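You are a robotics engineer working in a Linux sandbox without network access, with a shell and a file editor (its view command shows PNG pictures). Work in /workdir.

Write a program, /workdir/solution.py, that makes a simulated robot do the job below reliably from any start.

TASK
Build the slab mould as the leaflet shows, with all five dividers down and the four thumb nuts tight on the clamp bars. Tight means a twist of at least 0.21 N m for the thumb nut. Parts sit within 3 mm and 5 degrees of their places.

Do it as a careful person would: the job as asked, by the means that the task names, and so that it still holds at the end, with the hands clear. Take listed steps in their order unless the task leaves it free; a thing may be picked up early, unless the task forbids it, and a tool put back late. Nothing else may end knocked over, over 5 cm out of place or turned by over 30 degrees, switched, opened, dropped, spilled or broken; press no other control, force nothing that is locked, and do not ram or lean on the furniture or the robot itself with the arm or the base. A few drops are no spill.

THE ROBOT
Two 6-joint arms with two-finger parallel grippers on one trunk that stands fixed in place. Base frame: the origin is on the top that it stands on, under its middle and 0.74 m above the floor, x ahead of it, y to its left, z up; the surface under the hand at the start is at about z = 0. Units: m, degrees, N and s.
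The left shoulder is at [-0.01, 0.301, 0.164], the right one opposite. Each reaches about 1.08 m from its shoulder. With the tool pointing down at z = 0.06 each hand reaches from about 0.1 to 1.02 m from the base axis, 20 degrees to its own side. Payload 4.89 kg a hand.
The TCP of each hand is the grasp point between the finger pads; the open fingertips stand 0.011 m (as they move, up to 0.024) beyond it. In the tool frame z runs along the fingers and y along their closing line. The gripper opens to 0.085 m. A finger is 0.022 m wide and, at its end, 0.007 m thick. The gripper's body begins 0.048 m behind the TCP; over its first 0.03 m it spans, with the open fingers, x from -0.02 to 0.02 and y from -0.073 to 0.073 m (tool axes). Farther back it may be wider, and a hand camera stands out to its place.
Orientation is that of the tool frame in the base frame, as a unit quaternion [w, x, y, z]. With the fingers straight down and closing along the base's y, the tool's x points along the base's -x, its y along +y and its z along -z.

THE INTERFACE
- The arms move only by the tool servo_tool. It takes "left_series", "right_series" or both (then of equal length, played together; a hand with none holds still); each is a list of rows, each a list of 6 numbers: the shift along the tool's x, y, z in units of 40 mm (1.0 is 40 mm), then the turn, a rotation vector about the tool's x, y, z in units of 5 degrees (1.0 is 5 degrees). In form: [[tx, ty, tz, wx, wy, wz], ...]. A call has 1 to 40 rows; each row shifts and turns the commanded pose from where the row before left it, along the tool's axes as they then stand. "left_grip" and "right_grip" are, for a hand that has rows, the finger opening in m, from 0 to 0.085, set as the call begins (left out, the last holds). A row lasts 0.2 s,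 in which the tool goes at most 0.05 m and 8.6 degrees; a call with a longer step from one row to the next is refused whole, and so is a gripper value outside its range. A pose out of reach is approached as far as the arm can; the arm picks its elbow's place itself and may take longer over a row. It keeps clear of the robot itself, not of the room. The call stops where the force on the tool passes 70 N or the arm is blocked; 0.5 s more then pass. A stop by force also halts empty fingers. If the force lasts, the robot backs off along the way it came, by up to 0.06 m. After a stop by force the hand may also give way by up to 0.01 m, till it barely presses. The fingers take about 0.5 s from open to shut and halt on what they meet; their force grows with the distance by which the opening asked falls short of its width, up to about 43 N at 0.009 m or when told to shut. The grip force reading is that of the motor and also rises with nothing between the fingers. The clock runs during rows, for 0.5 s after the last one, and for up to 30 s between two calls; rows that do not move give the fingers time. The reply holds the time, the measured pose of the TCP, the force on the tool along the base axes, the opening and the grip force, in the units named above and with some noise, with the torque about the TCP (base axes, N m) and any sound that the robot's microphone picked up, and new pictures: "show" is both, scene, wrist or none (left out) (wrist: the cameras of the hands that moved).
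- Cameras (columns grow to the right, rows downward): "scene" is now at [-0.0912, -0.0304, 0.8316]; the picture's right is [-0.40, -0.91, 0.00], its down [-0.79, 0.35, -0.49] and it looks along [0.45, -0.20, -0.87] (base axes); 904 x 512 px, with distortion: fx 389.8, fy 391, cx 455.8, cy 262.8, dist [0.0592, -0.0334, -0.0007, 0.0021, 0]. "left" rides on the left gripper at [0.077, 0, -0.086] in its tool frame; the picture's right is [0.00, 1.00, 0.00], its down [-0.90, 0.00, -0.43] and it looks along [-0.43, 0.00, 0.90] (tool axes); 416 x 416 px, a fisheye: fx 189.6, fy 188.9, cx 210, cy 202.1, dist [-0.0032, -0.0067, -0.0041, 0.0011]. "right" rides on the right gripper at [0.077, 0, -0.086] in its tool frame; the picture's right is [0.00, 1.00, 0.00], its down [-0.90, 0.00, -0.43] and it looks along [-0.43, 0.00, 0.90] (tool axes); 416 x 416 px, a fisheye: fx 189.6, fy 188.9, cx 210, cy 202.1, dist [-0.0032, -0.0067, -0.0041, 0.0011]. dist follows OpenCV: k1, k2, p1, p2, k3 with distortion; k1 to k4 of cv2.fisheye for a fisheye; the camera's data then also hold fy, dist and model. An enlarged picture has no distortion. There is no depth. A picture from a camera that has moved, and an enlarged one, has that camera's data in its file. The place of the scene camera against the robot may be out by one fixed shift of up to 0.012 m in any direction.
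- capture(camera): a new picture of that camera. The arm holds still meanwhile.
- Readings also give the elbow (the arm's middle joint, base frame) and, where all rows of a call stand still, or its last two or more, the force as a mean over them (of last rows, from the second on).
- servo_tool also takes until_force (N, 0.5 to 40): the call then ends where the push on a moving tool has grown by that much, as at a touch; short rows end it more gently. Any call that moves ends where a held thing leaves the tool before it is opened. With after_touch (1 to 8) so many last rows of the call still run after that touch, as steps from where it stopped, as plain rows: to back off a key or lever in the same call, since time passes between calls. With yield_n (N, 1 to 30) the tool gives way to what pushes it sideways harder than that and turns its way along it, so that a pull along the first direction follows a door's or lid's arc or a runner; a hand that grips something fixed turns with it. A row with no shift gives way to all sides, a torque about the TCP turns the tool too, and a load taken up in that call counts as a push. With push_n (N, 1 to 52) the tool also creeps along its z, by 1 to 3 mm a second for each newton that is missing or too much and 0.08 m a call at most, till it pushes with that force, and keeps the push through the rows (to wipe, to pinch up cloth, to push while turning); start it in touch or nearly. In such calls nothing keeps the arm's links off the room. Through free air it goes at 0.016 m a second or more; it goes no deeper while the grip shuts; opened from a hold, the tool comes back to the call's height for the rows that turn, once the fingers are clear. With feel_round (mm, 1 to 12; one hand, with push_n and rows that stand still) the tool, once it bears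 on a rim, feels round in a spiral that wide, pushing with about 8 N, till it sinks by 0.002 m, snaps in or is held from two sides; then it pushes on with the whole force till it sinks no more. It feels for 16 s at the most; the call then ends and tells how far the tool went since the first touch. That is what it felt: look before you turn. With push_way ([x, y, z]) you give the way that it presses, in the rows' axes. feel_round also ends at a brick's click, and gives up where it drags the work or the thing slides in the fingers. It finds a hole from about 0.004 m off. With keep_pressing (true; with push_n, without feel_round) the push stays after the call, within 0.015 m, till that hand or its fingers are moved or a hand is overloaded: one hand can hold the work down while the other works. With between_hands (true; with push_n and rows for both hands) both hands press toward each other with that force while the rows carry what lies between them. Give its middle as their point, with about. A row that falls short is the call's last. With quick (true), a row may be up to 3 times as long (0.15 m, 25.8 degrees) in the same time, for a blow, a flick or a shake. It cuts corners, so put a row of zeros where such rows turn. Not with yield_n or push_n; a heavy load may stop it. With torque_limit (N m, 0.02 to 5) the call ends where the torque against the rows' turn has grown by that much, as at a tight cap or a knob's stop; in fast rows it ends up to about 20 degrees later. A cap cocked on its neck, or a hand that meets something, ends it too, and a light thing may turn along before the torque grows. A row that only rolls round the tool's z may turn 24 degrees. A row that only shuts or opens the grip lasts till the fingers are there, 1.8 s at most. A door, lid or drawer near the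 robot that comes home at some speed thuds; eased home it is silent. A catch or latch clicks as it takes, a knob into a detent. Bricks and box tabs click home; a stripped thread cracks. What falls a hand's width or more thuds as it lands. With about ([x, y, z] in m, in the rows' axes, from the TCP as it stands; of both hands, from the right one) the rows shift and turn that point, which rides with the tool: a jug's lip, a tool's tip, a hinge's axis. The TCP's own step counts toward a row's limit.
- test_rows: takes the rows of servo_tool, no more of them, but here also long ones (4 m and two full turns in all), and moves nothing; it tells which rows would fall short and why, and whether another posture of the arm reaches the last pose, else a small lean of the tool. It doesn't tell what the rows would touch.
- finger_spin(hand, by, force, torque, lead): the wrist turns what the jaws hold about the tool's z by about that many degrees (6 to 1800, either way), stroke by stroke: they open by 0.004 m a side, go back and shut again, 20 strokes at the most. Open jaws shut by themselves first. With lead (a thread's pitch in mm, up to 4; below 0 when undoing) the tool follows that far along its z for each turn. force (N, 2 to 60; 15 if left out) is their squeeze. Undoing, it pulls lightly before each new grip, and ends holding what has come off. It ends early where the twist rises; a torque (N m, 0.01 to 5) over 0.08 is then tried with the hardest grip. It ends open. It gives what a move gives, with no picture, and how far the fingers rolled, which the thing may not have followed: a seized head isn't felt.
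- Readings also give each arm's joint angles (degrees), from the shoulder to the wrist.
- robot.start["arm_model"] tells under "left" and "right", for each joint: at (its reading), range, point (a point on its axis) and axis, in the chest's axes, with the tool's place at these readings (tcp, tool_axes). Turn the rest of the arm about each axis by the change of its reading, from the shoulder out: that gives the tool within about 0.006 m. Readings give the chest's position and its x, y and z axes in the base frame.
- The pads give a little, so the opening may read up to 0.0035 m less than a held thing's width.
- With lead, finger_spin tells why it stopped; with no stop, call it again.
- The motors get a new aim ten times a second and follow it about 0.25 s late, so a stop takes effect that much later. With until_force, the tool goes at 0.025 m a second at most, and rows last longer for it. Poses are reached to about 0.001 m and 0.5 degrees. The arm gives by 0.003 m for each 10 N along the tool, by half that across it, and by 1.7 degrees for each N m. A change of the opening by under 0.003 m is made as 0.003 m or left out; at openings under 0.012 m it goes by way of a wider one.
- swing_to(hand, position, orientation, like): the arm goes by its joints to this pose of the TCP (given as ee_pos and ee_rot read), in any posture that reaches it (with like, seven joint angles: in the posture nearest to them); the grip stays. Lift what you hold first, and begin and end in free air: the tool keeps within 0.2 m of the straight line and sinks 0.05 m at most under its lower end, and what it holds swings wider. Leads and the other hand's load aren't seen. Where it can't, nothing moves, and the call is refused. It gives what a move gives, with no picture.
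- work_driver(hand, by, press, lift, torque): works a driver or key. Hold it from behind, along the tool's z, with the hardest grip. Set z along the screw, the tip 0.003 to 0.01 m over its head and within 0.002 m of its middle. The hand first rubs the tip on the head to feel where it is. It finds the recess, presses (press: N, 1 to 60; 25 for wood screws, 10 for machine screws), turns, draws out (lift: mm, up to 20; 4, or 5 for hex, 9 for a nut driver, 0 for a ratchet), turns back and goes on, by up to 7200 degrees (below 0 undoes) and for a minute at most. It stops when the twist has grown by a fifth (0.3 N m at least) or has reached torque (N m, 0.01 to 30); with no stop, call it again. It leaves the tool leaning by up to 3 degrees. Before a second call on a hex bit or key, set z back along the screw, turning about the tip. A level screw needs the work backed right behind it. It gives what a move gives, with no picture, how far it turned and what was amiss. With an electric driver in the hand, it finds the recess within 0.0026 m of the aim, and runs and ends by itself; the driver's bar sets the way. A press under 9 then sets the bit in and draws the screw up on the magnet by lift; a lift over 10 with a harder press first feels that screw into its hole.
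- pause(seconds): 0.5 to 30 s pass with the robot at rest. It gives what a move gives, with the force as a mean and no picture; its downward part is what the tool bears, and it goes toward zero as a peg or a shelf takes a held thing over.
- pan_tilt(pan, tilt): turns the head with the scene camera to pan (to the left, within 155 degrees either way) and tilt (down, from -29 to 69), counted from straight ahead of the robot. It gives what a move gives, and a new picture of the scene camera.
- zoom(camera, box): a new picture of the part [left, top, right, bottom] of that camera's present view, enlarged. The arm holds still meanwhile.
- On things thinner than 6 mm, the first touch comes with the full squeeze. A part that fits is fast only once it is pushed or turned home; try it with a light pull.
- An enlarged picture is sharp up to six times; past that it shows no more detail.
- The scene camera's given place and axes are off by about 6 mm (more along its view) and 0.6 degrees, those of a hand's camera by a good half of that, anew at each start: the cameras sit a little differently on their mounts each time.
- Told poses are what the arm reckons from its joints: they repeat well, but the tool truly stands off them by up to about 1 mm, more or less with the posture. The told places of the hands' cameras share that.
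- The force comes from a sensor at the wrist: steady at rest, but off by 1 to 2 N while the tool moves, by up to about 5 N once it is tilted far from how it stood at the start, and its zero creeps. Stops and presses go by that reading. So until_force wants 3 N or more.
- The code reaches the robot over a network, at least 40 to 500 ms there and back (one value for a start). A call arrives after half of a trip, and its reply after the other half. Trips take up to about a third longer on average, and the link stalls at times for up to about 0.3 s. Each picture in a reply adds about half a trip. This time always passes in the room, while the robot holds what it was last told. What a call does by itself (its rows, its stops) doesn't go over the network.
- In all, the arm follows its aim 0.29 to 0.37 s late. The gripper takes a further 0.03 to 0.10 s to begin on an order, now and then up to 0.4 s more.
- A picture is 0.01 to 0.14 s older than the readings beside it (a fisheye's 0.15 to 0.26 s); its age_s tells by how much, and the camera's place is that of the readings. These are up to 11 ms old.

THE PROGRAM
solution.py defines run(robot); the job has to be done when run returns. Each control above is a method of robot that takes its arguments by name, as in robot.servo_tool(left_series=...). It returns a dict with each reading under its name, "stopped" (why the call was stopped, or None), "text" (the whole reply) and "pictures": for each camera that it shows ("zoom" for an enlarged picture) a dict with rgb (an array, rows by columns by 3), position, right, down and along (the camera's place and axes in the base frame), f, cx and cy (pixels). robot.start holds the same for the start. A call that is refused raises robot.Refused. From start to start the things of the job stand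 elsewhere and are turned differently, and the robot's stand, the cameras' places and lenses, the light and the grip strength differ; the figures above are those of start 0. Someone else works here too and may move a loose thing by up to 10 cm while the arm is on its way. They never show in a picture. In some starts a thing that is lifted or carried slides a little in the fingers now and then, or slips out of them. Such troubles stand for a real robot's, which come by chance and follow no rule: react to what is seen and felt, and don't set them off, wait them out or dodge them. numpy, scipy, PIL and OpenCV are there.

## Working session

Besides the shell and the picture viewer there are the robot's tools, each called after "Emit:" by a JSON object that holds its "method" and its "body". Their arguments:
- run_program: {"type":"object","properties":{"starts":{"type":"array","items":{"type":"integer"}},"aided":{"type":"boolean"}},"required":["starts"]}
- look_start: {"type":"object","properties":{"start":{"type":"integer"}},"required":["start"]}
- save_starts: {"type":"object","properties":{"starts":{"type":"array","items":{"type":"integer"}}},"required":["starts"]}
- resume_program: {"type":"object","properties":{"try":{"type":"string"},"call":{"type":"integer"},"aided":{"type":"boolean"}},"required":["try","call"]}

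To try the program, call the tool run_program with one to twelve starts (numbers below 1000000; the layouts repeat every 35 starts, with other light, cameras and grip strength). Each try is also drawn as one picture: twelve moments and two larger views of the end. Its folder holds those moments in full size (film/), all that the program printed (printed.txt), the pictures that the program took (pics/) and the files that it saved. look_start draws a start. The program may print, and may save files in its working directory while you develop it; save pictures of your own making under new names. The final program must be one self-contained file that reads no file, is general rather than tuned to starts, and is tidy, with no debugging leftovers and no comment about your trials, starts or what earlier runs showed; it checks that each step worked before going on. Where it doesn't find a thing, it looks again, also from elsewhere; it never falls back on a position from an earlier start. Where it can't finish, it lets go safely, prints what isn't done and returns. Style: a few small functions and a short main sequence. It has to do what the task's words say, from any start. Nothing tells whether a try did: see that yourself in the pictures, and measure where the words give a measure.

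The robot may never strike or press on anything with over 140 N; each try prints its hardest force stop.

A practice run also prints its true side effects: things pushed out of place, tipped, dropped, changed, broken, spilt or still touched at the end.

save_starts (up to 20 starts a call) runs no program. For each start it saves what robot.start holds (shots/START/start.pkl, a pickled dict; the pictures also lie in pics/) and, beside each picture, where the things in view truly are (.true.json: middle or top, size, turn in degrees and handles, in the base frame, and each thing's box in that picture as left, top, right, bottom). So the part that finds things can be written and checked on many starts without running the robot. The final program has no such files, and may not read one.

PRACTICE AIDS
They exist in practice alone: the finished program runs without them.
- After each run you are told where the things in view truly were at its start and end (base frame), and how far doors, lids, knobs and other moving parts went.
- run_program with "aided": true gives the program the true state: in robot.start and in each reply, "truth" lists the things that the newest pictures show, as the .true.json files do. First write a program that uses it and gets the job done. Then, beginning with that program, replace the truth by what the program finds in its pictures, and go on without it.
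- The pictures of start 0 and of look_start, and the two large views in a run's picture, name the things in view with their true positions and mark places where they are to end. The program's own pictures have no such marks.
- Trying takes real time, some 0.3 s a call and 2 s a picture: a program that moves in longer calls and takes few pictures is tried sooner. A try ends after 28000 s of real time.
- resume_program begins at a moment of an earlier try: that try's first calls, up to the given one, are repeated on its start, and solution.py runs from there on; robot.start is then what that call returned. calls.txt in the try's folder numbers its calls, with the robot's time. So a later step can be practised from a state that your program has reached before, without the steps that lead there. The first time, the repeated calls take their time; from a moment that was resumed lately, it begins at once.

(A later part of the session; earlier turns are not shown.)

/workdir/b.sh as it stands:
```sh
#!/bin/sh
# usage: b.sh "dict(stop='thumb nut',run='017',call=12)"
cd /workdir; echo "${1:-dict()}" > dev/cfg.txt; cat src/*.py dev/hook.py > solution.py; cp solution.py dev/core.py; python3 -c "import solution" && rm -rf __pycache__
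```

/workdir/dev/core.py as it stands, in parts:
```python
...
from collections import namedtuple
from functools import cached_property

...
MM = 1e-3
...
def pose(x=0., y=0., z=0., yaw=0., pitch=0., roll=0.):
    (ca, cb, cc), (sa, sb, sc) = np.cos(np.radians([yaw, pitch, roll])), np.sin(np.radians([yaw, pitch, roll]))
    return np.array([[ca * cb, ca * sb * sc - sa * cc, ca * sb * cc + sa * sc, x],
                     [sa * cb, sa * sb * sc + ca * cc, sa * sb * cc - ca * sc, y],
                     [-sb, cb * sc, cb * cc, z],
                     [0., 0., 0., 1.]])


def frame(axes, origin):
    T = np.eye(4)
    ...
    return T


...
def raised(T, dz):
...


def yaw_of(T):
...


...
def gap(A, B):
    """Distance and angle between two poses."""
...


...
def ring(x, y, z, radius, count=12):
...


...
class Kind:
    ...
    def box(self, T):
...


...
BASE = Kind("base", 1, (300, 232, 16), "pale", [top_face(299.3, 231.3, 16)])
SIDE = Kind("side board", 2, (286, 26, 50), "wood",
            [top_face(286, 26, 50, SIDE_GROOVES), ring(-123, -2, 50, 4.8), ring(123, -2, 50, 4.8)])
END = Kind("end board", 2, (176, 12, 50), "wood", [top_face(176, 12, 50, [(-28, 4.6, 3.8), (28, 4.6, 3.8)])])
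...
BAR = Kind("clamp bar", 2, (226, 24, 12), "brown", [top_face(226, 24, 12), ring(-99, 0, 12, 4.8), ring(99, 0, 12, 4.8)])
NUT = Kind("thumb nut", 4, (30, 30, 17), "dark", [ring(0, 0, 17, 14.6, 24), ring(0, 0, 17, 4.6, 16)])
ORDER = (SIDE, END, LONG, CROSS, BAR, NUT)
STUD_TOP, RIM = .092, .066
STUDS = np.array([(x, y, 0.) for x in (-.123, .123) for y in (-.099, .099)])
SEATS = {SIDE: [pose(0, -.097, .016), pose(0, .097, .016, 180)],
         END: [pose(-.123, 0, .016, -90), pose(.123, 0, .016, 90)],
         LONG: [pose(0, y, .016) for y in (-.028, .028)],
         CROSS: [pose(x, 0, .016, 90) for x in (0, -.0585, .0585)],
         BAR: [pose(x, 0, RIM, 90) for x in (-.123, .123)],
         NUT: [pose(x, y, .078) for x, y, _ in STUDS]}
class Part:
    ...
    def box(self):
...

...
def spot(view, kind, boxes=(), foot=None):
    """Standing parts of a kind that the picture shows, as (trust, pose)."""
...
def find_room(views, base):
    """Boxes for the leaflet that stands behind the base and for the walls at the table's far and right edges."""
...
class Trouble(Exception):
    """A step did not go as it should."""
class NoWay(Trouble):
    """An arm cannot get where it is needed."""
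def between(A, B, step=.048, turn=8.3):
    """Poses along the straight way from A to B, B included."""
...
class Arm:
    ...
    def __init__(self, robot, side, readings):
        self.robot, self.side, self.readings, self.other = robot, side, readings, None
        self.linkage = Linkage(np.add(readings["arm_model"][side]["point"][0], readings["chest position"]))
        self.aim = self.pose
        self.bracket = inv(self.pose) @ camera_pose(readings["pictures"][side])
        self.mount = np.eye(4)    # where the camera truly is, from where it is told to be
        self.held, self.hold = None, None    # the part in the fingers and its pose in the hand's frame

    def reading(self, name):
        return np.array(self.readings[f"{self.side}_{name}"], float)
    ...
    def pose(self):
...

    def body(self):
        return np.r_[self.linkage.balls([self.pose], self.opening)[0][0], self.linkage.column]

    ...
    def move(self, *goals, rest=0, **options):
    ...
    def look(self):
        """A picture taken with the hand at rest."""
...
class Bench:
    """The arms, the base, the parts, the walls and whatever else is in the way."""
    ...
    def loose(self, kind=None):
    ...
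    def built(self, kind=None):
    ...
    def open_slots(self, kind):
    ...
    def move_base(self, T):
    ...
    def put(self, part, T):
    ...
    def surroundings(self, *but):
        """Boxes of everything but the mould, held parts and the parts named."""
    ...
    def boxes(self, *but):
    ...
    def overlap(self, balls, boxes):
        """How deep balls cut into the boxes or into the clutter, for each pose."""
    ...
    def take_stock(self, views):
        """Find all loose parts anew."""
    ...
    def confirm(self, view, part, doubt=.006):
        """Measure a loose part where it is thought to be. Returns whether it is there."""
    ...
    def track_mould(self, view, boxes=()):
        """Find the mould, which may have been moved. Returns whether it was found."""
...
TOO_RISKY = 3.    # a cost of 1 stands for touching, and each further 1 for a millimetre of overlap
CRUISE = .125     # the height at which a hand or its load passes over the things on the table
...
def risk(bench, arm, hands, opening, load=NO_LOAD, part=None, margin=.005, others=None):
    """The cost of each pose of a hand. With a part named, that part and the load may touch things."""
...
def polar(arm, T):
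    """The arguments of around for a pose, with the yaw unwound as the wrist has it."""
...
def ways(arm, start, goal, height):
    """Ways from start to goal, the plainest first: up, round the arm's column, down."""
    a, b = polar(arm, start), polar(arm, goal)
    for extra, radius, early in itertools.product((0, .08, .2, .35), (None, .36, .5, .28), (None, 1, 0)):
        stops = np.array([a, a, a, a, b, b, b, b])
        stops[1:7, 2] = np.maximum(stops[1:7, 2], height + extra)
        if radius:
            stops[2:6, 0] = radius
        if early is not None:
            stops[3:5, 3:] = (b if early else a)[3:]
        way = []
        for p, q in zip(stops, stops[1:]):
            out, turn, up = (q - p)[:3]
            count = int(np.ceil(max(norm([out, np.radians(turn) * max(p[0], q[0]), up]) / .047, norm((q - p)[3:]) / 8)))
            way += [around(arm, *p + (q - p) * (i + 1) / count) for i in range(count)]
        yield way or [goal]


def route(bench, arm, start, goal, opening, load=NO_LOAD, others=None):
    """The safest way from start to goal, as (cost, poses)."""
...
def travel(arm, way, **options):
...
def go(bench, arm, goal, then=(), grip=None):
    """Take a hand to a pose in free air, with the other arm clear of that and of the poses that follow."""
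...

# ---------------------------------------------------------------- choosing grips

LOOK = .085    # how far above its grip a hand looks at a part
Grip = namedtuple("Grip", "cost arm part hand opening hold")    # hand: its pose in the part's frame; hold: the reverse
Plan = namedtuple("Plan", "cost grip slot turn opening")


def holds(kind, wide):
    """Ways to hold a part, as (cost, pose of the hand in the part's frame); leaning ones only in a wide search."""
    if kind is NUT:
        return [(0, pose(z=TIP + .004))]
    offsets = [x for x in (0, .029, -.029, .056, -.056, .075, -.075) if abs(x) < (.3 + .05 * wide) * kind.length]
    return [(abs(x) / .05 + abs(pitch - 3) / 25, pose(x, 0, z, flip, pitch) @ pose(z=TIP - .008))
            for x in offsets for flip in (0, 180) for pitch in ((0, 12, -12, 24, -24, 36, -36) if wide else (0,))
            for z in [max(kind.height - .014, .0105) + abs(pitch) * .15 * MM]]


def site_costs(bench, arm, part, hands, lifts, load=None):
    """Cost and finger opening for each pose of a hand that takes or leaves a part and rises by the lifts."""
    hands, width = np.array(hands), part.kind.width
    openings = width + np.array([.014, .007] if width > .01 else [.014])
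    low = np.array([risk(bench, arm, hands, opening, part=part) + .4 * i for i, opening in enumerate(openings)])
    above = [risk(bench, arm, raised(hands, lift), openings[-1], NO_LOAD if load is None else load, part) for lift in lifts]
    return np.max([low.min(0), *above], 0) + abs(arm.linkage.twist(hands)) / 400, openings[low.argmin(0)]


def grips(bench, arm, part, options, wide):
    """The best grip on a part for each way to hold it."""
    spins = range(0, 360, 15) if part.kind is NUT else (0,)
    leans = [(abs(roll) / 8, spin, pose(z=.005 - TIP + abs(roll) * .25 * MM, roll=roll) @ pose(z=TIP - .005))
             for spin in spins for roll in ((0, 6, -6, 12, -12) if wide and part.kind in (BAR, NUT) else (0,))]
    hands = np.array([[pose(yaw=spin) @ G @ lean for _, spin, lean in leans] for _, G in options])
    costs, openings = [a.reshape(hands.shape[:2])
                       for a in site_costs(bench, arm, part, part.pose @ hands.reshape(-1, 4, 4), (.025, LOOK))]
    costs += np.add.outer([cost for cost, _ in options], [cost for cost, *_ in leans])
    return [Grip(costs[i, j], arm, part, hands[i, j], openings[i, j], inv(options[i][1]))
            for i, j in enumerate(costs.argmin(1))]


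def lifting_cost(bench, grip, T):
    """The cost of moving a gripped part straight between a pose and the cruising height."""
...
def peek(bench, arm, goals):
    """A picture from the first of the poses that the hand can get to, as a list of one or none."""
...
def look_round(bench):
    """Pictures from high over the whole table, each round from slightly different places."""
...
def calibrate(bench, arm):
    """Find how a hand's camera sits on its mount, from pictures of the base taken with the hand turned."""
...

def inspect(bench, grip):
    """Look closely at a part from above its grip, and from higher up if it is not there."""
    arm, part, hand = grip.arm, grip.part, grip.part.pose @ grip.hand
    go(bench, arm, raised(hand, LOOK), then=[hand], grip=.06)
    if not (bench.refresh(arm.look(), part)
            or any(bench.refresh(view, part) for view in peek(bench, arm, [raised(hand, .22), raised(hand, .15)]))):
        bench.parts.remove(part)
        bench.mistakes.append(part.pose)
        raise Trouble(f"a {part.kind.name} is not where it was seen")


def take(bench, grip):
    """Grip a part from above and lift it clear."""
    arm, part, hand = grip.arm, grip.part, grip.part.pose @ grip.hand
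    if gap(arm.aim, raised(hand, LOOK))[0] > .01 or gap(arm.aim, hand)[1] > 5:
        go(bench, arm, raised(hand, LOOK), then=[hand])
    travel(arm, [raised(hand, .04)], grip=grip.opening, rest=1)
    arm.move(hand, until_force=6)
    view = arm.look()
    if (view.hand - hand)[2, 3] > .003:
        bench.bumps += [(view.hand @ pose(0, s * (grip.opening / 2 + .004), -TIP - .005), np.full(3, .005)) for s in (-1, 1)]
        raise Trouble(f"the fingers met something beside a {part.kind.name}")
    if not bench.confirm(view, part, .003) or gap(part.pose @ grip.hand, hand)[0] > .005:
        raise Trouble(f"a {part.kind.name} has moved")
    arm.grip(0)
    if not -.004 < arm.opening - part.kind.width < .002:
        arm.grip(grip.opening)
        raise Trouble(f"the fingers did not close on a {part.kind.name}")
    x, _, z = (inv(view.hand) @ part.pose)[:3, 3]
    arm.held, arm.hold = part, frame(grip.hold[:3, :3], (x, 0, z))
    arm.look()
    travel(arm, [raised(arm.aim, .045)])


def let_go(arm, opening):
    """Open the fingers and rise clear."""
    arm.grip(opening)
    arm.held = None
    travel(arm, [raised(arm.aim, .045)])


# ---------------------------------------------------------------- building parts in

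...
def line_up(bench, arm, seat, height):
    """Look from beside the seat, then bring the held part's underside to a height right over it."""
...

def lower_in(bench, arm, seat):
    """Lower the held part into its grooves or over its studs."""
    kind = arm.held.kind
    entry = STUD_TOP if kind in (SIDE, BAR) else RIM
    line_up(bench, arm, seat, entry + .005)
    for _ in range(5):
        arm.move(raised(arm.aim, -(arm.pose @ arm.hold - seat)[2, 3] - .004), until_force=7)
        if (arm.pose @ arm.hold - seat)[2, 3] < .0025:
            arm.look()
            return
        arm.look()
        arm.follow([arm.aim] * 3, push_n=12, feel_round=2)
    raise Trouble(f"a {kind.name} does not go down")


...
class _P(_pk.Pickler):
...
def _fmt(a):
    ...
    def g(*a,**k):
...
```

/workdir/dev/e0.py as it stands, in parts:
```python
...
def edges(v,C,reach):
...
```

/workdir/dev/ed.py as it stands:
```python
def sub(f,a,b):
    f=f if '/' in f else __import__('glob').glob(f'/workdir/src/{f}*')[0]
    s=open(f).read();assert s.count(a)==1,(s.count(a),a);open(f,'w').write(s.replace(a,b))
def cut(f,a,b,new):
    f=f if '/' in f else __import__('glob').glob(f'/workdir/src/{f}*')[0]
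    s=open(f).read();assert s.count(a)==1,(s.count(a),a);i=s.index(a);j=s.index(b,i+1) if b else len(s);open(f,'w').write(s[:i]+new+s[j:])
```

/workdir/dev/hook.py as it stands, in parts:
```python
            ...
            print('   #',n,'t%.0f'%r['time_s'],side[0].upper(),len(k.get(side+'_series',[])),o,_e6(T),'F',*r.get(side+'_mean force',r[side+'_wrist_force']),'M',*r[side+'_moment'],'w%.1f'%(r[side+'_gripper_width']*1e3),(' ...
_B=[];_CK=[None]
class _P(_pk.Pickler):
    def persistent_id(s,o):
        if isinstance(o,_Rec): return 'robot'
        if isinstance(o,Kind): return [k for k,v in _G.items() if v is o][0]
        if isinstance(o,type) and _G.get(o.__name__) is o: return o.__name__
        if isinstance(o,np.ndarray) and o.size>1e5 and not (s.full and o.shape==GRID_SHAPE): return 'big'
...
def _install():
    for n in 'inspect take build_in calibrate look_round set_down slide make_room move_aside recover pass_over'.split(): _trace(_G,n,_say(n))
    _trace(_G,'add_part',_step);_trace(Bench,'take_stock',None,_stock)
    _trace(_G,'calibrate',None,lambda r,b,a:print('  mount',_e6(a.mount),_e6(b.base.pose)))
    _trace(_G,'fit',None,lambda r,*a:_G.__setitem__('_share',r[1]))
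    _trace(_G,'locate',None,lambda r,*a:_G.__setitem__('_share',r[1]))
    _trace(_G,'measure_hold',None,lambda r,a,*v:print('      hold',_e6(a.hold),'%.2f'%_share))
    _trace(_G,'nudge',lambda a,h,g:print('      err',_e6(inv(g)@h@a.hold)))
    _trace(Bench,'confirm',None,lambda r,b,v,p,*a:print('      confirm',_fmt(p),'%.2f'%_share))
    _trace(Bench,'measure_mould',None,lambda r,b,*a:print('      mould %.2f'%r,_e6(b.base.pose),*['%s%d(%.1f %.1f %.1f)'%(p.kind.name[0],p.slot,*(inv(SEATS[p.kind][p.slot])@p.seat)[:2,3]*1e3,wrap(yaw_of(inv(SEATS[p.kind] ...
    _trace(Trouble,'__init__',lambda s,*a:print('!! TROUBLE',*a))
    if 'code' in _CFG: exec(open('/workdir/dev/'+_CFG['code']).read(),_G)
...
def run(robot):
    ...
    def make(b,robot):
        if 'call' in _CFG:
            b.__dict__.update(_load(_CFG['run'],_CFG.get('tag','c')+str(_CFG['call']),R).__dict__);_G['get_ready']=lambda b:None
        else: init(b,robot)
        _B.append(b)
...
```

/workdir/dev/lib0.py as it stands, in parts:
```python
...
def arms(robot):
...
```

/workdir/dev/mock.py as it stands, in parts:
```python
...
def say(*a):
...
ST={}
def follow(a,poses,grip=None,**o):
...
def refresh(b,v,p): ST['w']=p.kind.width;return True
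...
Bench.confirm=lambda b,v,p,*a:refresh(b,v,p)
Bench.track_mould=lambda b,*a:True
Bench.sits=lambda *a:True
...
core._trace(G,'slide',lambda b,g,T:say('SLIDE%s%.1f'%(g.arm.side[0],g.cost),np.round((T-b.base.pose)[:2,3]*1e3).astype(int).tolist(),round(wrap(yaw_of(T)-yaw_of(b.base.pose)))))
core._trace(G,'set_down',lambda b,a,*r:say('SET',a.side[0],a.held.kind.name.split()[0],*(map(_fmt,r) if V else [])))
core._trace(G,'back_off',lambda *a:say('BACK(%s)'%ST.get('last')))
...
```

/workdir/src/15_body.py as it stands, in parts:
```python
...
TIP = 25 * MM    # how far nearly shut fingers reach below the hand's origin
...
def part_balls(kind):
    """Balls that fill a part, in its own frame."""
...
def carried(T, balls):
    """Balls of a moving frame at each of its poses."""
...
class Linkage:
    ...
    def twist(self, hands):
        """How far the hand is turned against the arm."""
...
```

```bash
cd /workdir/dev && cat > e1.py <<'EOF'
from ed import *
sub('40',"(None, .36, .5, .28)","(None, .36, .43, .5, .28)")
cut('40',"# ---------------------------------------------------------------- choosing grips",None,'''# ---------------------------------------------------------------- choosing grips

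LOOK, LOOK_OPENING = .085, .06    # how far back from its grip a hand looks at a part, and how wide open
Grip = namedtuple("Grip", "cost arm part hand opening hold")    # hand: its pose in the part's frame; hold: the reverse
Plan = namedtuple("Plan", "cost grip slot turn opening")


def holds(kind, leaning=False, makeshift=False):
    """Ways to hold a part, as (cost, pose of the hand in the part's frame). Makeshift ones serve only to take it
    out of a tight spot."""
    offsets = [x for x in (0, .029, -.029, .056, -.056, .075, -.075) if abs(x) < (.3 + .05 * leaning) * kind.length]
    pitches = (0, 12, -12, 24, -24, 36, -36) if makeshift or leaning and kind is not NUT else (0,)
    rolls = (0, 6, -6, 12, -12) if makeshift and kind in (BAR, NUT) else (0,)
    flips, z = ((0,), .012) if kind is NUT else ((0, 180), max(kind.height - .014, .0105))
    return [(abs(x) / .05 + abs(pitch - 3) / 25 + abs(roll) / 8,
             pose(x, 0, z + (.15 * abs(pitch) + .25 * abs(roll)) * MM, flip, pitch, roll) @ pose(z=TIP - .008))
            for x, flip, pitch, roll in itertools.product(offsets, flips, pitches, rolls)]


def site_costs(bench, arm, part, hands):
    """Cost and finger opening for each pose of a hand that takes or leaves a part."""
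    hands, width = np.array(hands), part.kind.width
    openings = width + np.array([.014, .007] if width > .01 else [.014])
    low = np.array([risk(bench, arm, hands, opening, part=part) + .4 * i for i, opening in enumerate(openings)])
    back = [risk(bench, arm, hands @ pose(z=z), opening, part=part)
            for z, opening in ((.025, openings[-1]), (LOOK, LOOK_OPENING))]
    return np.max([low.min(0), *back], 0) + abs(arm.linkage.twist(hands)) / 400, openings[low.argmin(0)]


def grips(bench, arm, part, options):
    """The best grip on a part for each way to hold it."""
    spins = [pose(yaw=yaw) for yaw in (range(0, 360, 15) if part.kind is NUT else (0,))]
    hands = np.array([[spin @ G for spin in spins] for _, G in options])
    costs, openings = [a.reshape(hands.shape[:2]) for a in site_costs(bench, arm, part, part.pose @ hands.reshape(-1, 4, 4))]
    return [Grip(cost + costs[i, j], arm, part, hands[i, j], openings[i, j], inv(G))
            for i, (j, (cost, G)) in enumerate(zip(costs.argmin(1), options))]


def easy_grips(bench, part, arms):
    """The grips by which a part can be got hold of at all, the best first."""
    found = [grip for arm in arms for grip in grips(bench, arm, part, holds(part.kind, True, True))]
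    return sorted((grip for grip in found if grip.cost < 2 * TOO_RISKY), key=lambda grip: grip.cost)


def plans(bench, arm, parts, slots, leaning):
    """For each part and slot, the ways in which an arm can take the one to the other."""
    kind = parts[0].kind
    options = holds(kind, leaning)
    turns = {SIDE: (0,), END: (0,), NUT: range(0, 360, 20)}.get(kind, (0, 180))
    takes = {part: grips(bench, arm, part, options) for part in parts}
    for slot in slots:
        ends = [(i, turn) for i in range(len(options)) for turn in turns]
        seat = bench.base.pose @ SEATS[kind][slot]
        costs, openings = site_costs(bench, arm, Part(kind, seat), [seat @ pose(yaw=turn) @ options[i][1] for i, turn in ends])
        if kind is NUT:    # the hand needs room to turn on clockwise
            costs += np.mean([np.minimum(np.roll(costs, step), 3) for step in range(1, 9)], 0)
        for part, ((i, turn), cost, opening) in itertools.product(parts, zip(ends, costs, openings)):
            distance = gap(arm.aim, part.pose)[0] + gap(part.pose, seat)[0]
            yield Plan(takes[part][i].cost + cost + distance / 3, takes[part][i], slot, turn, opening)


def over(T):
    return raised(T, CRUISE - T[2, 3])


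def carrying_cost(bench, grip, T):
    """What it costs, beyond the grips, to carry a part to a pose."""
    arm, part = grip.arm, grip.part
    load = carried(grip.hold, part_balls(part.kind))
    start, goal = part.pose @ grip.hand @ pose(z=LOOK), over(T) @ inv(grip.hold)
    ends = risk(bench, arm, [start, goal, T @ inv(grip.hold)], part.kind.width, load, part).max()
    return max(0, (ends if ends > TOO_RISKY else max(ends, route(bench, arm, start, goal, part.kind.width, load)[0])) - .8)


def best_plan(bench, parts, slots, arms):
    """The next part to build in, chosen so that the other parts of its kind can follow."""
    best = {}
    for leaning in (False, True):
        found = sorted((plan for arm in arms for plan in plans(bench, arm, parts, slots, leaning)), key=lambda p: p.cost)
        for pair in itertools.product(parts, slots):
            for plan in [plan for plan in found if (plan.grip.part, plan.slot) == pair][:12]:
                if pair in best and plan.cost > best[pair].cost - .2:
                    break
                if plan.cost < 2 * TOO_RISKY:
                    seat = bench.base.pose @ SEATS[parts[0].kind][plan.slot] @ pose(yaw=plan.turn)
                    plan = plan._replace(cost=plan.cost + carrying_cost(bench, plan.grip, seat))
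                best[pair] = min(best.get(pair, plan), plan, key=lambda p: p.cost)
        table = [[min(best[part, slot].cost, 8 + best[part, slot].cost / 1e3) for slot in slots] for part in parts]
        chosen = [best[parts[i], slots[j]] for i, j in zip(*linear_sum_assignment(table))]
        if max(plan.cost for plan in chosen) < 2 or parts[0].kind is NUT:
            break
    return min(chosen, key=lambda plan: plan.cost)


''')
sub('30','''        self.held, self.hold = None, None    # the part in the fingers and its pose in the hand's frame
''','''        self.held, self.hold = None, None    # the part in the fingers and its pose in the hand's frame
        self.errand = None    # what is to be done with that part
''')
sub('30','''    def body(self):''','''    def feels(self, kind):
        """Whether the fingers stand as far apart as such a part is wide."""
        return max(kind.width - .004, .0012) < self.opening < kind.width + .004

    def body(self):''')
cut('50',"def inspect(bench, grip):","# ---------------------------------------------------------------- building parts in",'''def inspect(bench, grip):
    """Look closely at a part from above its grip, and from higher up if it is not there."""
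    arm, part, hand = grip.arm, grip.part, grip.part.pose @ grip.hand
    go(bench, arm, hand @ pose(z=LOOK), then=[hand], grip=LOOK_OPENING)
    if not (bench.refresh(arm.look(), part)
            or any(bench.refresh(view, part) for view in peek(bench, arm, [hand @ pose(z=z) for z in (.22, .15)]))):
        bench.parts.remove(part)
        bench.mistakes.append(part.pose)
        raise Trouble(f"a {part.kind.name} is not where it was seen")


def straddle(bench, grip):
    """Bring the open fingers down on both sides of a part. Returns the picture from there."""
    arm, hand = grip.arm, grip.part.pose @ grip.hand
    if gap(arm.aim, hand @ pose(z=LOOK))[0] > .01 or gap(arm.aim, hand)[1] > 5:
        go(bench, arm, hand @ pose(z=LOOK), then=[hand])
    travel(arm, [hand @ pose(z=.04)], grip=grip.opening, rest=1)
    arm.move(hand, until_force=6)
    view = arm.look()
    if (view.hand - hand)[2, 3] > .003:
        bench.bumps += [(view.hand @ pose(0, s * (grip.opening / 2 + .004), -TIP - .005), np.full(3, .005)) for s in (-1, 1)]
        raise Trouble(f"the fingers met something beside a {grip.part.kind.name}")
    return view


def pinch(grip):
    grip.arm.grip(0)
    if not grip.arm.feels(grip.part.kind):
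        grip.arm.grip(max(grip.opening, grip.arm.opening + .007))
        raise Trouble(f"the fingers did not close on a {grip.part.kind.name}")
    grip.arm.look()


def take(bench, grip, errand):
    """Grip a part, lift it clear and do the errand with it."""
    arm, part, before = grip.arm, grip.part, grip.part.pose
    view = straddle(bench, grip)
    if not bench.confirm(view, part, .003) or gap(part.pose, before)[0] > .005:
        raise Trouble(f"a {part.kind.name} has moved")
    pinch(grip)
    x, _, z = (inv(view.hand) @ part.pose)[:3, 3]
    arm.held, arm.hold, arm.errand = part, frame(grip.hold[:3, :3], (x, grip.hold[1, 3], z)), errand
    travel(arm, [arm.aim @ pose(z=.02), arm.aim @ pose(z=LOOK)])
    errand()


def let_go(arm, opening):
    """Open the fingers and draw back to where the hand can look."""
    arm.grip(opening)
    arm.held = arm.errand = None
    travel(arm, [arm.aim @ pose(z=.045)])
    travel(arm, [arm.aim @ pose(z=LOOK - .045)], grip=LOOK_OPENING)


def height_over(arm, T):
    return (arm.pose @ arm.hold - T)[2, 3]


def sink(arm, T, force):
    """Lower the held part to a little under the height of a pose. Returns whether it was stopped."""
    stop = arm.move(raised(arm.aim, -height_over(arm, T) - .004), until_force=force)
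    arm.look()
    if not arm.feels(arm.held.kind):
        raise Trouble(f"a {arm.held.kind.name} has left the fingers")
    return bool(stop)


# ---------------------------------------------------------------- making room

def set_down(bench, grip, T):
    """Stand the held part on the table."""
    arm = grip.arm
    go(bench, arm, over(T) @ inv(arm.hold), then=[T @ inv(arm.hold)])
    travel(arm, [raised(T, .03) @ inv(arm.hold)])
    sink(arm, T, 5)
    bench.put(grip.part, T)
    let_go(arm, grip.part.kind.width + .014)


def free_spots(bench, grip, keep_out):
    """Roomy places on the table to which a grip can take its part, the nearest first."""
    part, yaw = grip.part, yaw_of(grip.part.pose @ grip.hand @ grip.hold)
    spots = np.array([pose(x, y, 0, yaw + turn) for x in np.arange(.16, .6, .04) for y in np.arange(-.9, .36, .04)
                      for turn in (0, 45, -45, 90, -90, 180)])
    roomy = part_balls(part.kind) + [0, 0, 0, .028]
    spots = spots[bench.overlap(carried(spots, roomy), bench.boxes(part) + list(keep_out)) < 0]
    costs = site_costs(bench, grip.arm, part, spots @ inv(grip.hold))[0]
    order = np.argsort(costs + 2 * norm((spots - part.pose)[:, :2, 3], axis=1))
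    return spots[order[costs[order] < 1]]


def move_aside(bench, part, keep_out=(), suits=lambda T: True):
    """Take a loose part to a roomy place that suits. Returns whether there was a way to."""
    for arm in sorted(bench.arms, key=lambda arm: polar(arm, part.pose)[0]):
        for grip in easy_grips(bench, part, [arm])[:1]:
            if any(map(suits, free_spots(bench, grip, keep_out))):
                inspect(bench, grip)
                for grip in easy_grips(bench, part, [arm])[:4]:
                    for T in itertools.islice(filter(suits, free_spots(bench, grip, keep_out)), 4):
                        if carrying_cost(bench, grip, T) < 1:
                            take(bench, grip, lambda: set_down(bench, grip, T))
                            return True
    return False


def relay(bench, part):
    """Move a part to where one of the arms can take it on to its seat. Returns whether there was a way to."""
    @cache
    def serves(x, y, yaw):
        before, part.pose = part.pose, pose(x, y, 0, yaw)
        cost = min(plan.cost for arm in bench.arms for plan in plans(bench, arm, [part], bench.open_slots(part.kind), False))
        part.pose = before
        return cost < TOO_RISKY
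    return not part.kind.foot and move_aside(
        bench, part, suits=lambda T: serves(*T[:2, 3], 0 if part.kind is NUT else yaw_of(T)))


def cramping(bench, bases):
    """For poses of the base: by how much the mould would be too near the robot for the arms to turn and reach."""
    points = carried(bases, np.c_[np.r_[STUDS, STUDS * [1, 0, 1]], np.zeros(8)])[..., :2]
    limits = [(arm.linkage.shoulder[:2], .215) for arm in bench.arms] + [((0, 0), .12)]
    return sum(np.maximum(radius - norm(points - centre, axis=-1).min(-1), 0) for centre, radius in limits)


def slides(bench):
    """Less cramped poses to which the mould can slide, the best first, each with the nuts that lie in the way."""
    base = bench.base.pose
    outline = np.c_[BASE.edges[::2, 2] * [1, 1, .5], np.full(len(BASE.edges[::2]), .012)]
    steps = np.array(list(itertools.product(np.arange(-.06, .25, .015), np.arange(-.1, .45, .02), range(-90, 91, 15))))
    goals = np.array([pose(x, y) @ base @ pose(yaw=yaw) for x, y, yaw in steps])
    gains = cramping(bench, base) - cramping(bench, goals)
    fixed = bench.surroundings(*bench.loose(NUT))

    def meets(poses, boxes):
        depths = [bench.overlap(carried([base, *poses], outline), [box]) for box in boxes]
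        return np.any([depth[1:] > max(0, depth[0] + MM) for depth in depths], 0)
    order = np.argsort(norm(steps * [1, 1, .002], axis=1) - 20 * gains)
    goals = goals[order[gains[order] >= min(.008, cramping(bench, base))]]
    for goal in goals[~meets(goals, fixed)]:
        way = between(base, goal, .015, 5)
        if cramping(bench, way).max() < cramping(bench, base) + .015 and not meets(way, fixed).any():
            yield goal, way, [nut for nut in bench.loose(NUT) if meets(way, [nut.box]).any()]


def slide(bench, grip, goal):
    """Drag the mould by a side board to a pose."""
    arm, handle, before = grip.arm, grip.part.seat @ grip.hand, bench.base.pose
    way = [T @ handle for T in between(before, goal)]
    go(bench, arm, before @ handle @ pose(z=LOOK), then=[before @ handle, *way], grip=LOOK_OPENING)
    if not bench.track_mould(arm.look()) or gap(before, bench.base.pose)[0] > .006:
        raise Trouble("the mould is not where it was")
    straddle(bench, grip)
    pinch(grip)
    handle = inv(bench.base.pose) @ arm.aim
    arm.follow([T @ handle for T in between(bench.base.pose, goal, .008, 2)], until_force=35)
    moved = arm.pose @ inv(handle)
    bench.move_base(pose(*moved[:2, 3], 0, yaw_of(moved)))
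    let_go(arm, grip.opening)
    bench.track_mould(arm.look())


def make_room(bench, urgent):
    """Slide a mould that stands too near the robot away from it; only if that ends the squeeze, unless it is
    urgent. Returns whether anything was moved."""
    base = bench.base.pose
    if cramping(bench, base) < .008 or not bench.built(SIDE):
        return False
    handles = sorted((grip for part in bench.built(SIDE) for grip in easy_grips(bench, part, bench.arms)[:12]),
                     key=lambda grip: grip.cost)

    def can_drag(grip, T):
        bench.move_base(T)
        cost = site_costs(bench, grip.arm, grip.part, [grip.part.pose @ grip.hand])[0][0]
        bench.move_base(base)
        return cost < 1.5
    for goal, way, nuts in itertools.islice(slides(bench), 30):
        if not urgent and cramping(bench, goal) > .004:
            break
        for grip in handles:
            if all(can_drag(grip, T) for T in way[::-3]):
                if not nuts:
                    slide(bench, grip, goal)
                if not nuts or move_aside(bench, nuts[0], [BASE.box(T) for T in way]):
                    return True
                break
    return False


''')
cut('50',"def lower_in(bench, arm, seat):",None,'''def wiggle(arm, radius):
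    """Circle the held part while pressing it lightly down, so that it finds its way in."""
    centre = raised(arm.aim, -.002)
    circle = [pose(*way[:2]) @ centre for way in ring(0, 0, 0, radius / MM, 8)[:, 2]]
    arm.follow([centre] + [T for T in circle + circle[:1] for _ in range(2)] + [centre])


def lower_in(bench, arm, seat):
    """Lower the held part into its grooves or over its studs."""
    kind = arm.held.kind
    entry = pose(z=STUD_TOP if kind in (SIDE, BAR) else RIM)
    line_up(bench, arm, seat, entry[2, 3] + .005)
    free = arm.reading("moment")
    for radius in (.0015, .0025, None):
        if not sink(arm, entry, 6) and abs((arm.reading("moment") - free) @ arm.pose[:3, 1]) < .13:
            break
        if not radius:
            raise Trouble(f"a {kind.name} does not find its way in")
        wiggle(arm, radius)
    for force in (7, 7, 12, 18, 25):
        sink(arm, seat, force)
        if height_over(arm, seat) < .0025:
            return
        wiggle(arm, .0015)
    raise Trouble(f"a {kind.name} does not go down")


def screw_on(bench, arm, seat):
    """Set the held nut on its stud and spin it tight."""
    line_up(bench, arm, seat, STUD_TOP + .005)
    arm.move(raised(arm.aim, -.014), until_force=4)
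    arm.follow([arm.aim] * 3, push_n=8, feel_round=3)
    if height_over(arm, pose(z=STUD_TOP)) > -.003:
        raise Trouble("a thumb nut does not find its stud")
    for _ in range(9):
        arm.readings.update(arm.robot.finger_spin(hand=arm.side, by=1800, lead=1.25, torque=.3))
        arm.aim = arm.pose
        if arm.readings["stopped"]:
            break


def build_in(bench, plan):
    """Take the held part to its seat and see that it sits there."""
    arm, part = plan.grip.arm, plan.grip.part
    seat = SEATS[part.kind][plan.slot] @ pose(yaw=plan.turn)
    hands = [bench.base.pose @ seat @ pose(yaw=turn) @ inv(arm.hold) for turn in ((0, -50, -100, -150) if part.kind is NUT else (0,))]
    go(bench, arm, bench.base.pose @ over(seat) @ inv(arm.hold), then=hands)
    (screw_on if part.kind is NUT else lower_in)(bench, arm, seat)
    part.slot, part.seat, part.pose = plan.slot, seat, bench.base.pose @ seat
    let_go(arm, plan.opening)
    bench.track_mould(arm.look())


# ---------------------------------------------------------------- the job

def add_part(bench, kind):
    """Build in the next part of a kind, or do what has to come before that."""
    for arm in bench.arms:
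        if arm.errand:
            return arm.errand()
    if not bench.loose(kind):
        return bench.take_stock(look_round(bench))
    plan = best_plan(bench, bench.loose(kind), bench.open_slots(kind), bench.arms)
    awkward = plan.cost > TOO_RISKY
    if make_room(bench, awkward) or awkward and relay(bench, plan.grip.part):
        return
    if plan.grip.cost < 2 * TOO_RISKY:
        inspect(bench, plan.grip)
        plan = best_plan(bench, [plan.grip.part], [plan.slot], [plan.grip.arm])
    if plan.cost > 2 * TOO_RISKY:
        raise NoWay(f"no grip on a {kind.name}")
    take(bench, plan.grip, lambda: build_in(bench, plan))


def back_off(bench):
    """After trouble: lift the hands clear, and forget a part that has left the fingers."""
    for arm in bench.arms:
        if arm.held and not arm.feels(arm.held.kind):
            bench.parts.remove(arm.held)
            arm.held = arm.errand = None
        lowest = height_over(arm, pose()) if arm.held else arm.pose[2, 3] - TIP
        if lowest < CRUISE - .01:
            arm.move(raised(arm.aim, CRUISE - lowest), until_force=15)


def get_ready(bench):
    views = look_round(bench)
    for arm in bench.arms[::-1]:
        calibrate(bench, arm)
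    bench.room = find_room(views, bench.base.pose)
    bench.take_stock(views)


def run(robot):
    bench = Bench(robot)
    get_ready(bench)
    for kind in ORDER:
        for _ in range(kind.count + 10):
            if bench.open_slots(kind):
                try:
                    add_part(bench, kind)
                except Trouble:
                    back_off(bench)
        if bench.open_slots(kind):
            return
''')
sub('10',"import cached_property","import cache, cached_property")
sub('/workdir/dev/mock.py',"lambda b,a,*r:say('SET',a.side[0],a.held.kind.name.split()[0],*(map(_fmt,r) if V else []))","lambda b,g,T:say('SET%s%.1f'%(g.arm.side[0],g.cost),g.part.kind.name.split()[-1],*([_fmt(g),e6(T)] if V else []))")
sub('/workdir/dev/mock.py',"Bench.track_mould=lambda b,*a:True","Bench.track_mould=lambda b,*a:ST.__setitem__('w',.026) or True")
EOF
python3 e1.py && cd .. && ./b.sh && cd dev && cat > mall.sh <<'EOF'
#!/bin/sh
cd /workdir/dev; export OMP_NUM_THREADS=1 OPENBLAS_NUM_THREADS=1
echo ${@:-$(seq 0 34)} | tr ' ' '\n' | xargs -P2 -n1 timeout 250 python3 mock.py > m0.txt 2>&1; sort -n m0.txt | python3 -c "
import sys,re
for l in sys.stdin: print(re.sub(r'(BACK\([^)]*\) ?)\1+',r'\1* ',l.rstrip())[:260])"
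EOF
chmod +x mall.sh; time ./mall.sh
```

```text
0 OK  cpu5 rows750 SLIDEl0.2 [0, 0] 15
1 OK  cpu42 rows814 SLIDEr0.2 [0, 60] -30 SETr0.7 nut
2 OK  cpu5 rows760
3 OK  cpu14 rows857 TOUCHr0 TOUCHr0 SETr5.2 bar
4 OK  cpu21 rows1017 SETr0.1 nut SLIDEr0.1 [60, 40] 15 SLIDEr0.1 [-15, 200] 0 SETr0.6 nut
5 OK  cpu28 rows913 SETr0.1 nut SLIDEl0.2 [60, 0] 0 SLIDEl0.2 [0, 120] 0 SETr0.8 nut
6 OK  cpu29 rows879 SLIDEl0.2 [30, 20] 15 SETr0.6 nut SETl0.8 nut
7 OK  cpu8 rows825 SETr1.9 bar SETr0.8 nut
8 OK  cpu8 rows825 SETr0.1 nut SLIDEr0.3 [45, 0] 0 sL1.6
9 BAD14 cpu78 rows851 SLIDEl0.3 [15, 20] 15 SETr3.6 bar BACK(no grip on a thumb nut) * BACK(no grip on a thumb nut)
10 OK  cpu7 rows813 TOUCHr1 sL2.3 SLIDEr0.3 [15, 40] 0 nR2.6
11 OK  cpu6 rows780 bR2.0
12 OK  cpu9 rows896 SETl0.1 nut SLIDEr0.2 [30, 0] 0 SETr2.3 bar
13 OK  cpu8 rows770 bR1.8
14 OK  cpu25 rows788 SLIDEr0.2 [15, 20] -15 SETr1.8 bar
15 OK  cpu15 rows868 SLIDEr0.1 [15, 20] 15 SETr1.7 bar bR1.9
16 OK  cpu36 rows846 SLIDEr0.1 [0, 160] 0
17 BAD14 cpu71 rows980 bR1.9 SETr0.8 nut SETr0.1 nut SETr0.1 nut SETr0.1 nut SETr0.1 nut SETr0.1 nut SETr0.1 nut SETr0.1 nut SETr0.1 nut SETr0.1 nut SETr0.1 nut
18 OK  cpu6 rows772 TOUCHr1 TOUCHr0 SLIDEr0.3 [30, 0] 0 bR1.7
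19 BAD14 cpu58 rows899 SETr0.6 nut SETr0.1 nut SETr0.1 nut SETr0.1 nut SETr0.1 nut SETr0.1 nut SETr0.1 nut SETr0.1 nut SETr0.1 nut SETr0.1 nut SETr0.1 nut
20 BAD1 cpu73 rows328 SLIDEl0.2 [0, 20] 15 SETr0.2 board SLIDEl0.2 [-15, 20] 15 BACK(no grip on a side board) * BACK(no grip on a side board)
21 OK  cpu21 rows771 TOUCHr0 TOUCHr1 TOUCHr0 TOUCHr1 SLIDEl0.2 [15, 20] 0 SETr0.9 nut
22 OK  cpu38 rows765 bR2.8 SETr0.7 nut
23 BAD14 cpu59 rows794 SLIDEl0.2 [0, 20] 15 SETr5.0 bar BACK(no grip on a thumb nut) * BACK(no grip on a thumb nut)
24 OK  cpu10 rows748
25 OK  cpu5 rows785 SETr2.0 bar
26 BAD14 cpu92 rows867 TOUCHr0 SETr0.4 nut SLIDEr0.7 [75, 20] 0 sL1.7 bR1.7 BACK(the right arm has no free way) * BACK(the right arm has no free way)
27 BAD14 cpu62 rows774 SETr1.8 bar BACK(no grip on a thumb nut) * BACK(no grip on a thumb nut)
28 OK  cpu15 rows755 SETr1.7 bar
29 OK  cpu8 rows832 bR2.4 SETr0.6 nut
30 OK  cpu9 rows903 SLIDEr0.2 [15, -20] 0 bR2.6
31 OK  cpu10 rows756 SLIDEr0.2 [30, 40] -30 SETr0.6 nut
32 BAD14 cpu54 rows1534 TOUCHr1 TOUCHr1 TOUCHr1 SLIDEl0.3 [45, -40] 0 SLIDEr0.2 [0, 220] 15 SLIDEr0.2 [0, 80] -30
33 OK  cpu5 rows858 bR1.6 SETr1.9 bar SETr0.7 nut
34 OK  cpu42 rows969 TOUCHr1 SLIDEr0.2 [-30, 20] -45 sL2.5 SLIDEl0.1 [0, 60] 15 lR1.7 nR1.6
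real	8m23.149s
user	16m16.288s
sys	0m19.787s
```

```bash
cd /workdir/dev && cat > e1.py <<'EOF'
from ed import *
H='/workdir/dev/hook.py'
sub(H,"        if isinstance(o,Kind): return","        if type(o).__name__=='function' and o.__name__=='<lambda>': return '_none'\n        if isinstance(o,Kind): return")
sub(H,"_B=[];_CK=[None]","_B=[];_CK=[None];_none=None")
sub(H,"_G['get_ready']=lambda b:None","_G['get_ready']=lambda b:None\n            for a in b.arms: a.__dict__.setdefault('errand',None)")
sub(H,"set_down slide make_room move_aside recover pass_over","set_down slide move_aside back_off")
EOF
python3 e1.py; cd ..; ./b.sh "dict(run='021',call=262)"; cd dev; (for s in 9 17 20 26; do OMP_NUM_THREADS=1 python3 mock.py $s -v > mv$s.txt 2>&1; done &) 
```

```text
(no output)
```

Emit:
{"method": "resume_program", "body": {"try": "021_start7", "call": 262}}

```text
start 7: the program ran to its end; ended at 1365 s after 136 calls; force stops 0; side effects: none; picture: runs/023_start7/film.png
truly, at the start (base frame, m): slab mould base middle [0.315, -0.152, 0.046], turned -93.0 degrees; side board middle [0.355, 0.05, 0.025], turned 0.0 degrees; end board middle [0.364, 0.189, 0.025], turned -2.0 degrees; clamp bar middle [0.33, -0.544, 0.006], turned -5.0 degrees; side board middle [0.304, 0.131, 0.025], turned -179.0 degrees; end board middle [0.269, 0.257, 0.025], turned -178.0 degrees; clamp bar middle [0.3, -0.648, 0.006], turned -1.0 degrees; long divider middle [0.368, -0.352, 0.028], turned -2.0 degrees; long divider middle [0.367, -0.384, 0.028], turned -2.0 degrees; cross divider middle [0.366, -0.417, 0.028], turned -2.0 degrees; cross divider middle [0.365, -0.45, 0.028], turned -2.0 degrees; cross divider middle [0.364, -0.483, 0.028],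 turned -2.0 degrees; thumb nut middle [0.552, 0.245, 0.009], turned 135.0 degrees; thumb nut middle [0.543, 0.183, 0.009], turned -65.0 degrees; thumb nut middle [0.535, -0.387, 0.009], turned 80.0 degrees; thumb nut middle [0.493, -0.47, 0.009], turned -22.0 degrees
truly, at the end (base frame, m): slab mould base middle [0.309, -0.149, 0.046], turned -94.0 degrees; side board middle [0.212, -0.142, 0.041], turned -94.0 degrees; end board middle [0.319, -0.026, 0.041], turned 176.0 degrees; clamp bar middle [0.301, -0.272, 0.072], turned -4.0 degrees; side board middle [0.407, -0.156, 0.041], turned 86.0 degrees; end board middle [0.301, -0.271, 0.041], turned -4.0 degrees; clamp bar middle [0.319, -0.026, 0.072], turned -4.0 degrees; long divider middle [0.338, -0.151, 0.038], turned 86.0 degrees; long divider middle [0.281, -0.147, 0.038], turned 86.0 degrees; cross divider middle [0.313, -0.091, 0.038], turned -4.0 degrees; cross divider middle [0.309, -0.149, 0.038], turned -4.0 degrees; cross divider middle [0.305, -0.208, 0.038], turned -4.0 degrees; thumb nut middle [0.417, -0.034, 0.086], turned 114.0 degrees; thumb nut middle [0.201, -0.264, 0.086], turned -133.0 degrees; thumb nut middle [0.22, -0.018, 0.086], turned 134.0 degrees; thumb nut middle [0.398, -0.279, 0.086], turned -11.0 degrees
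```

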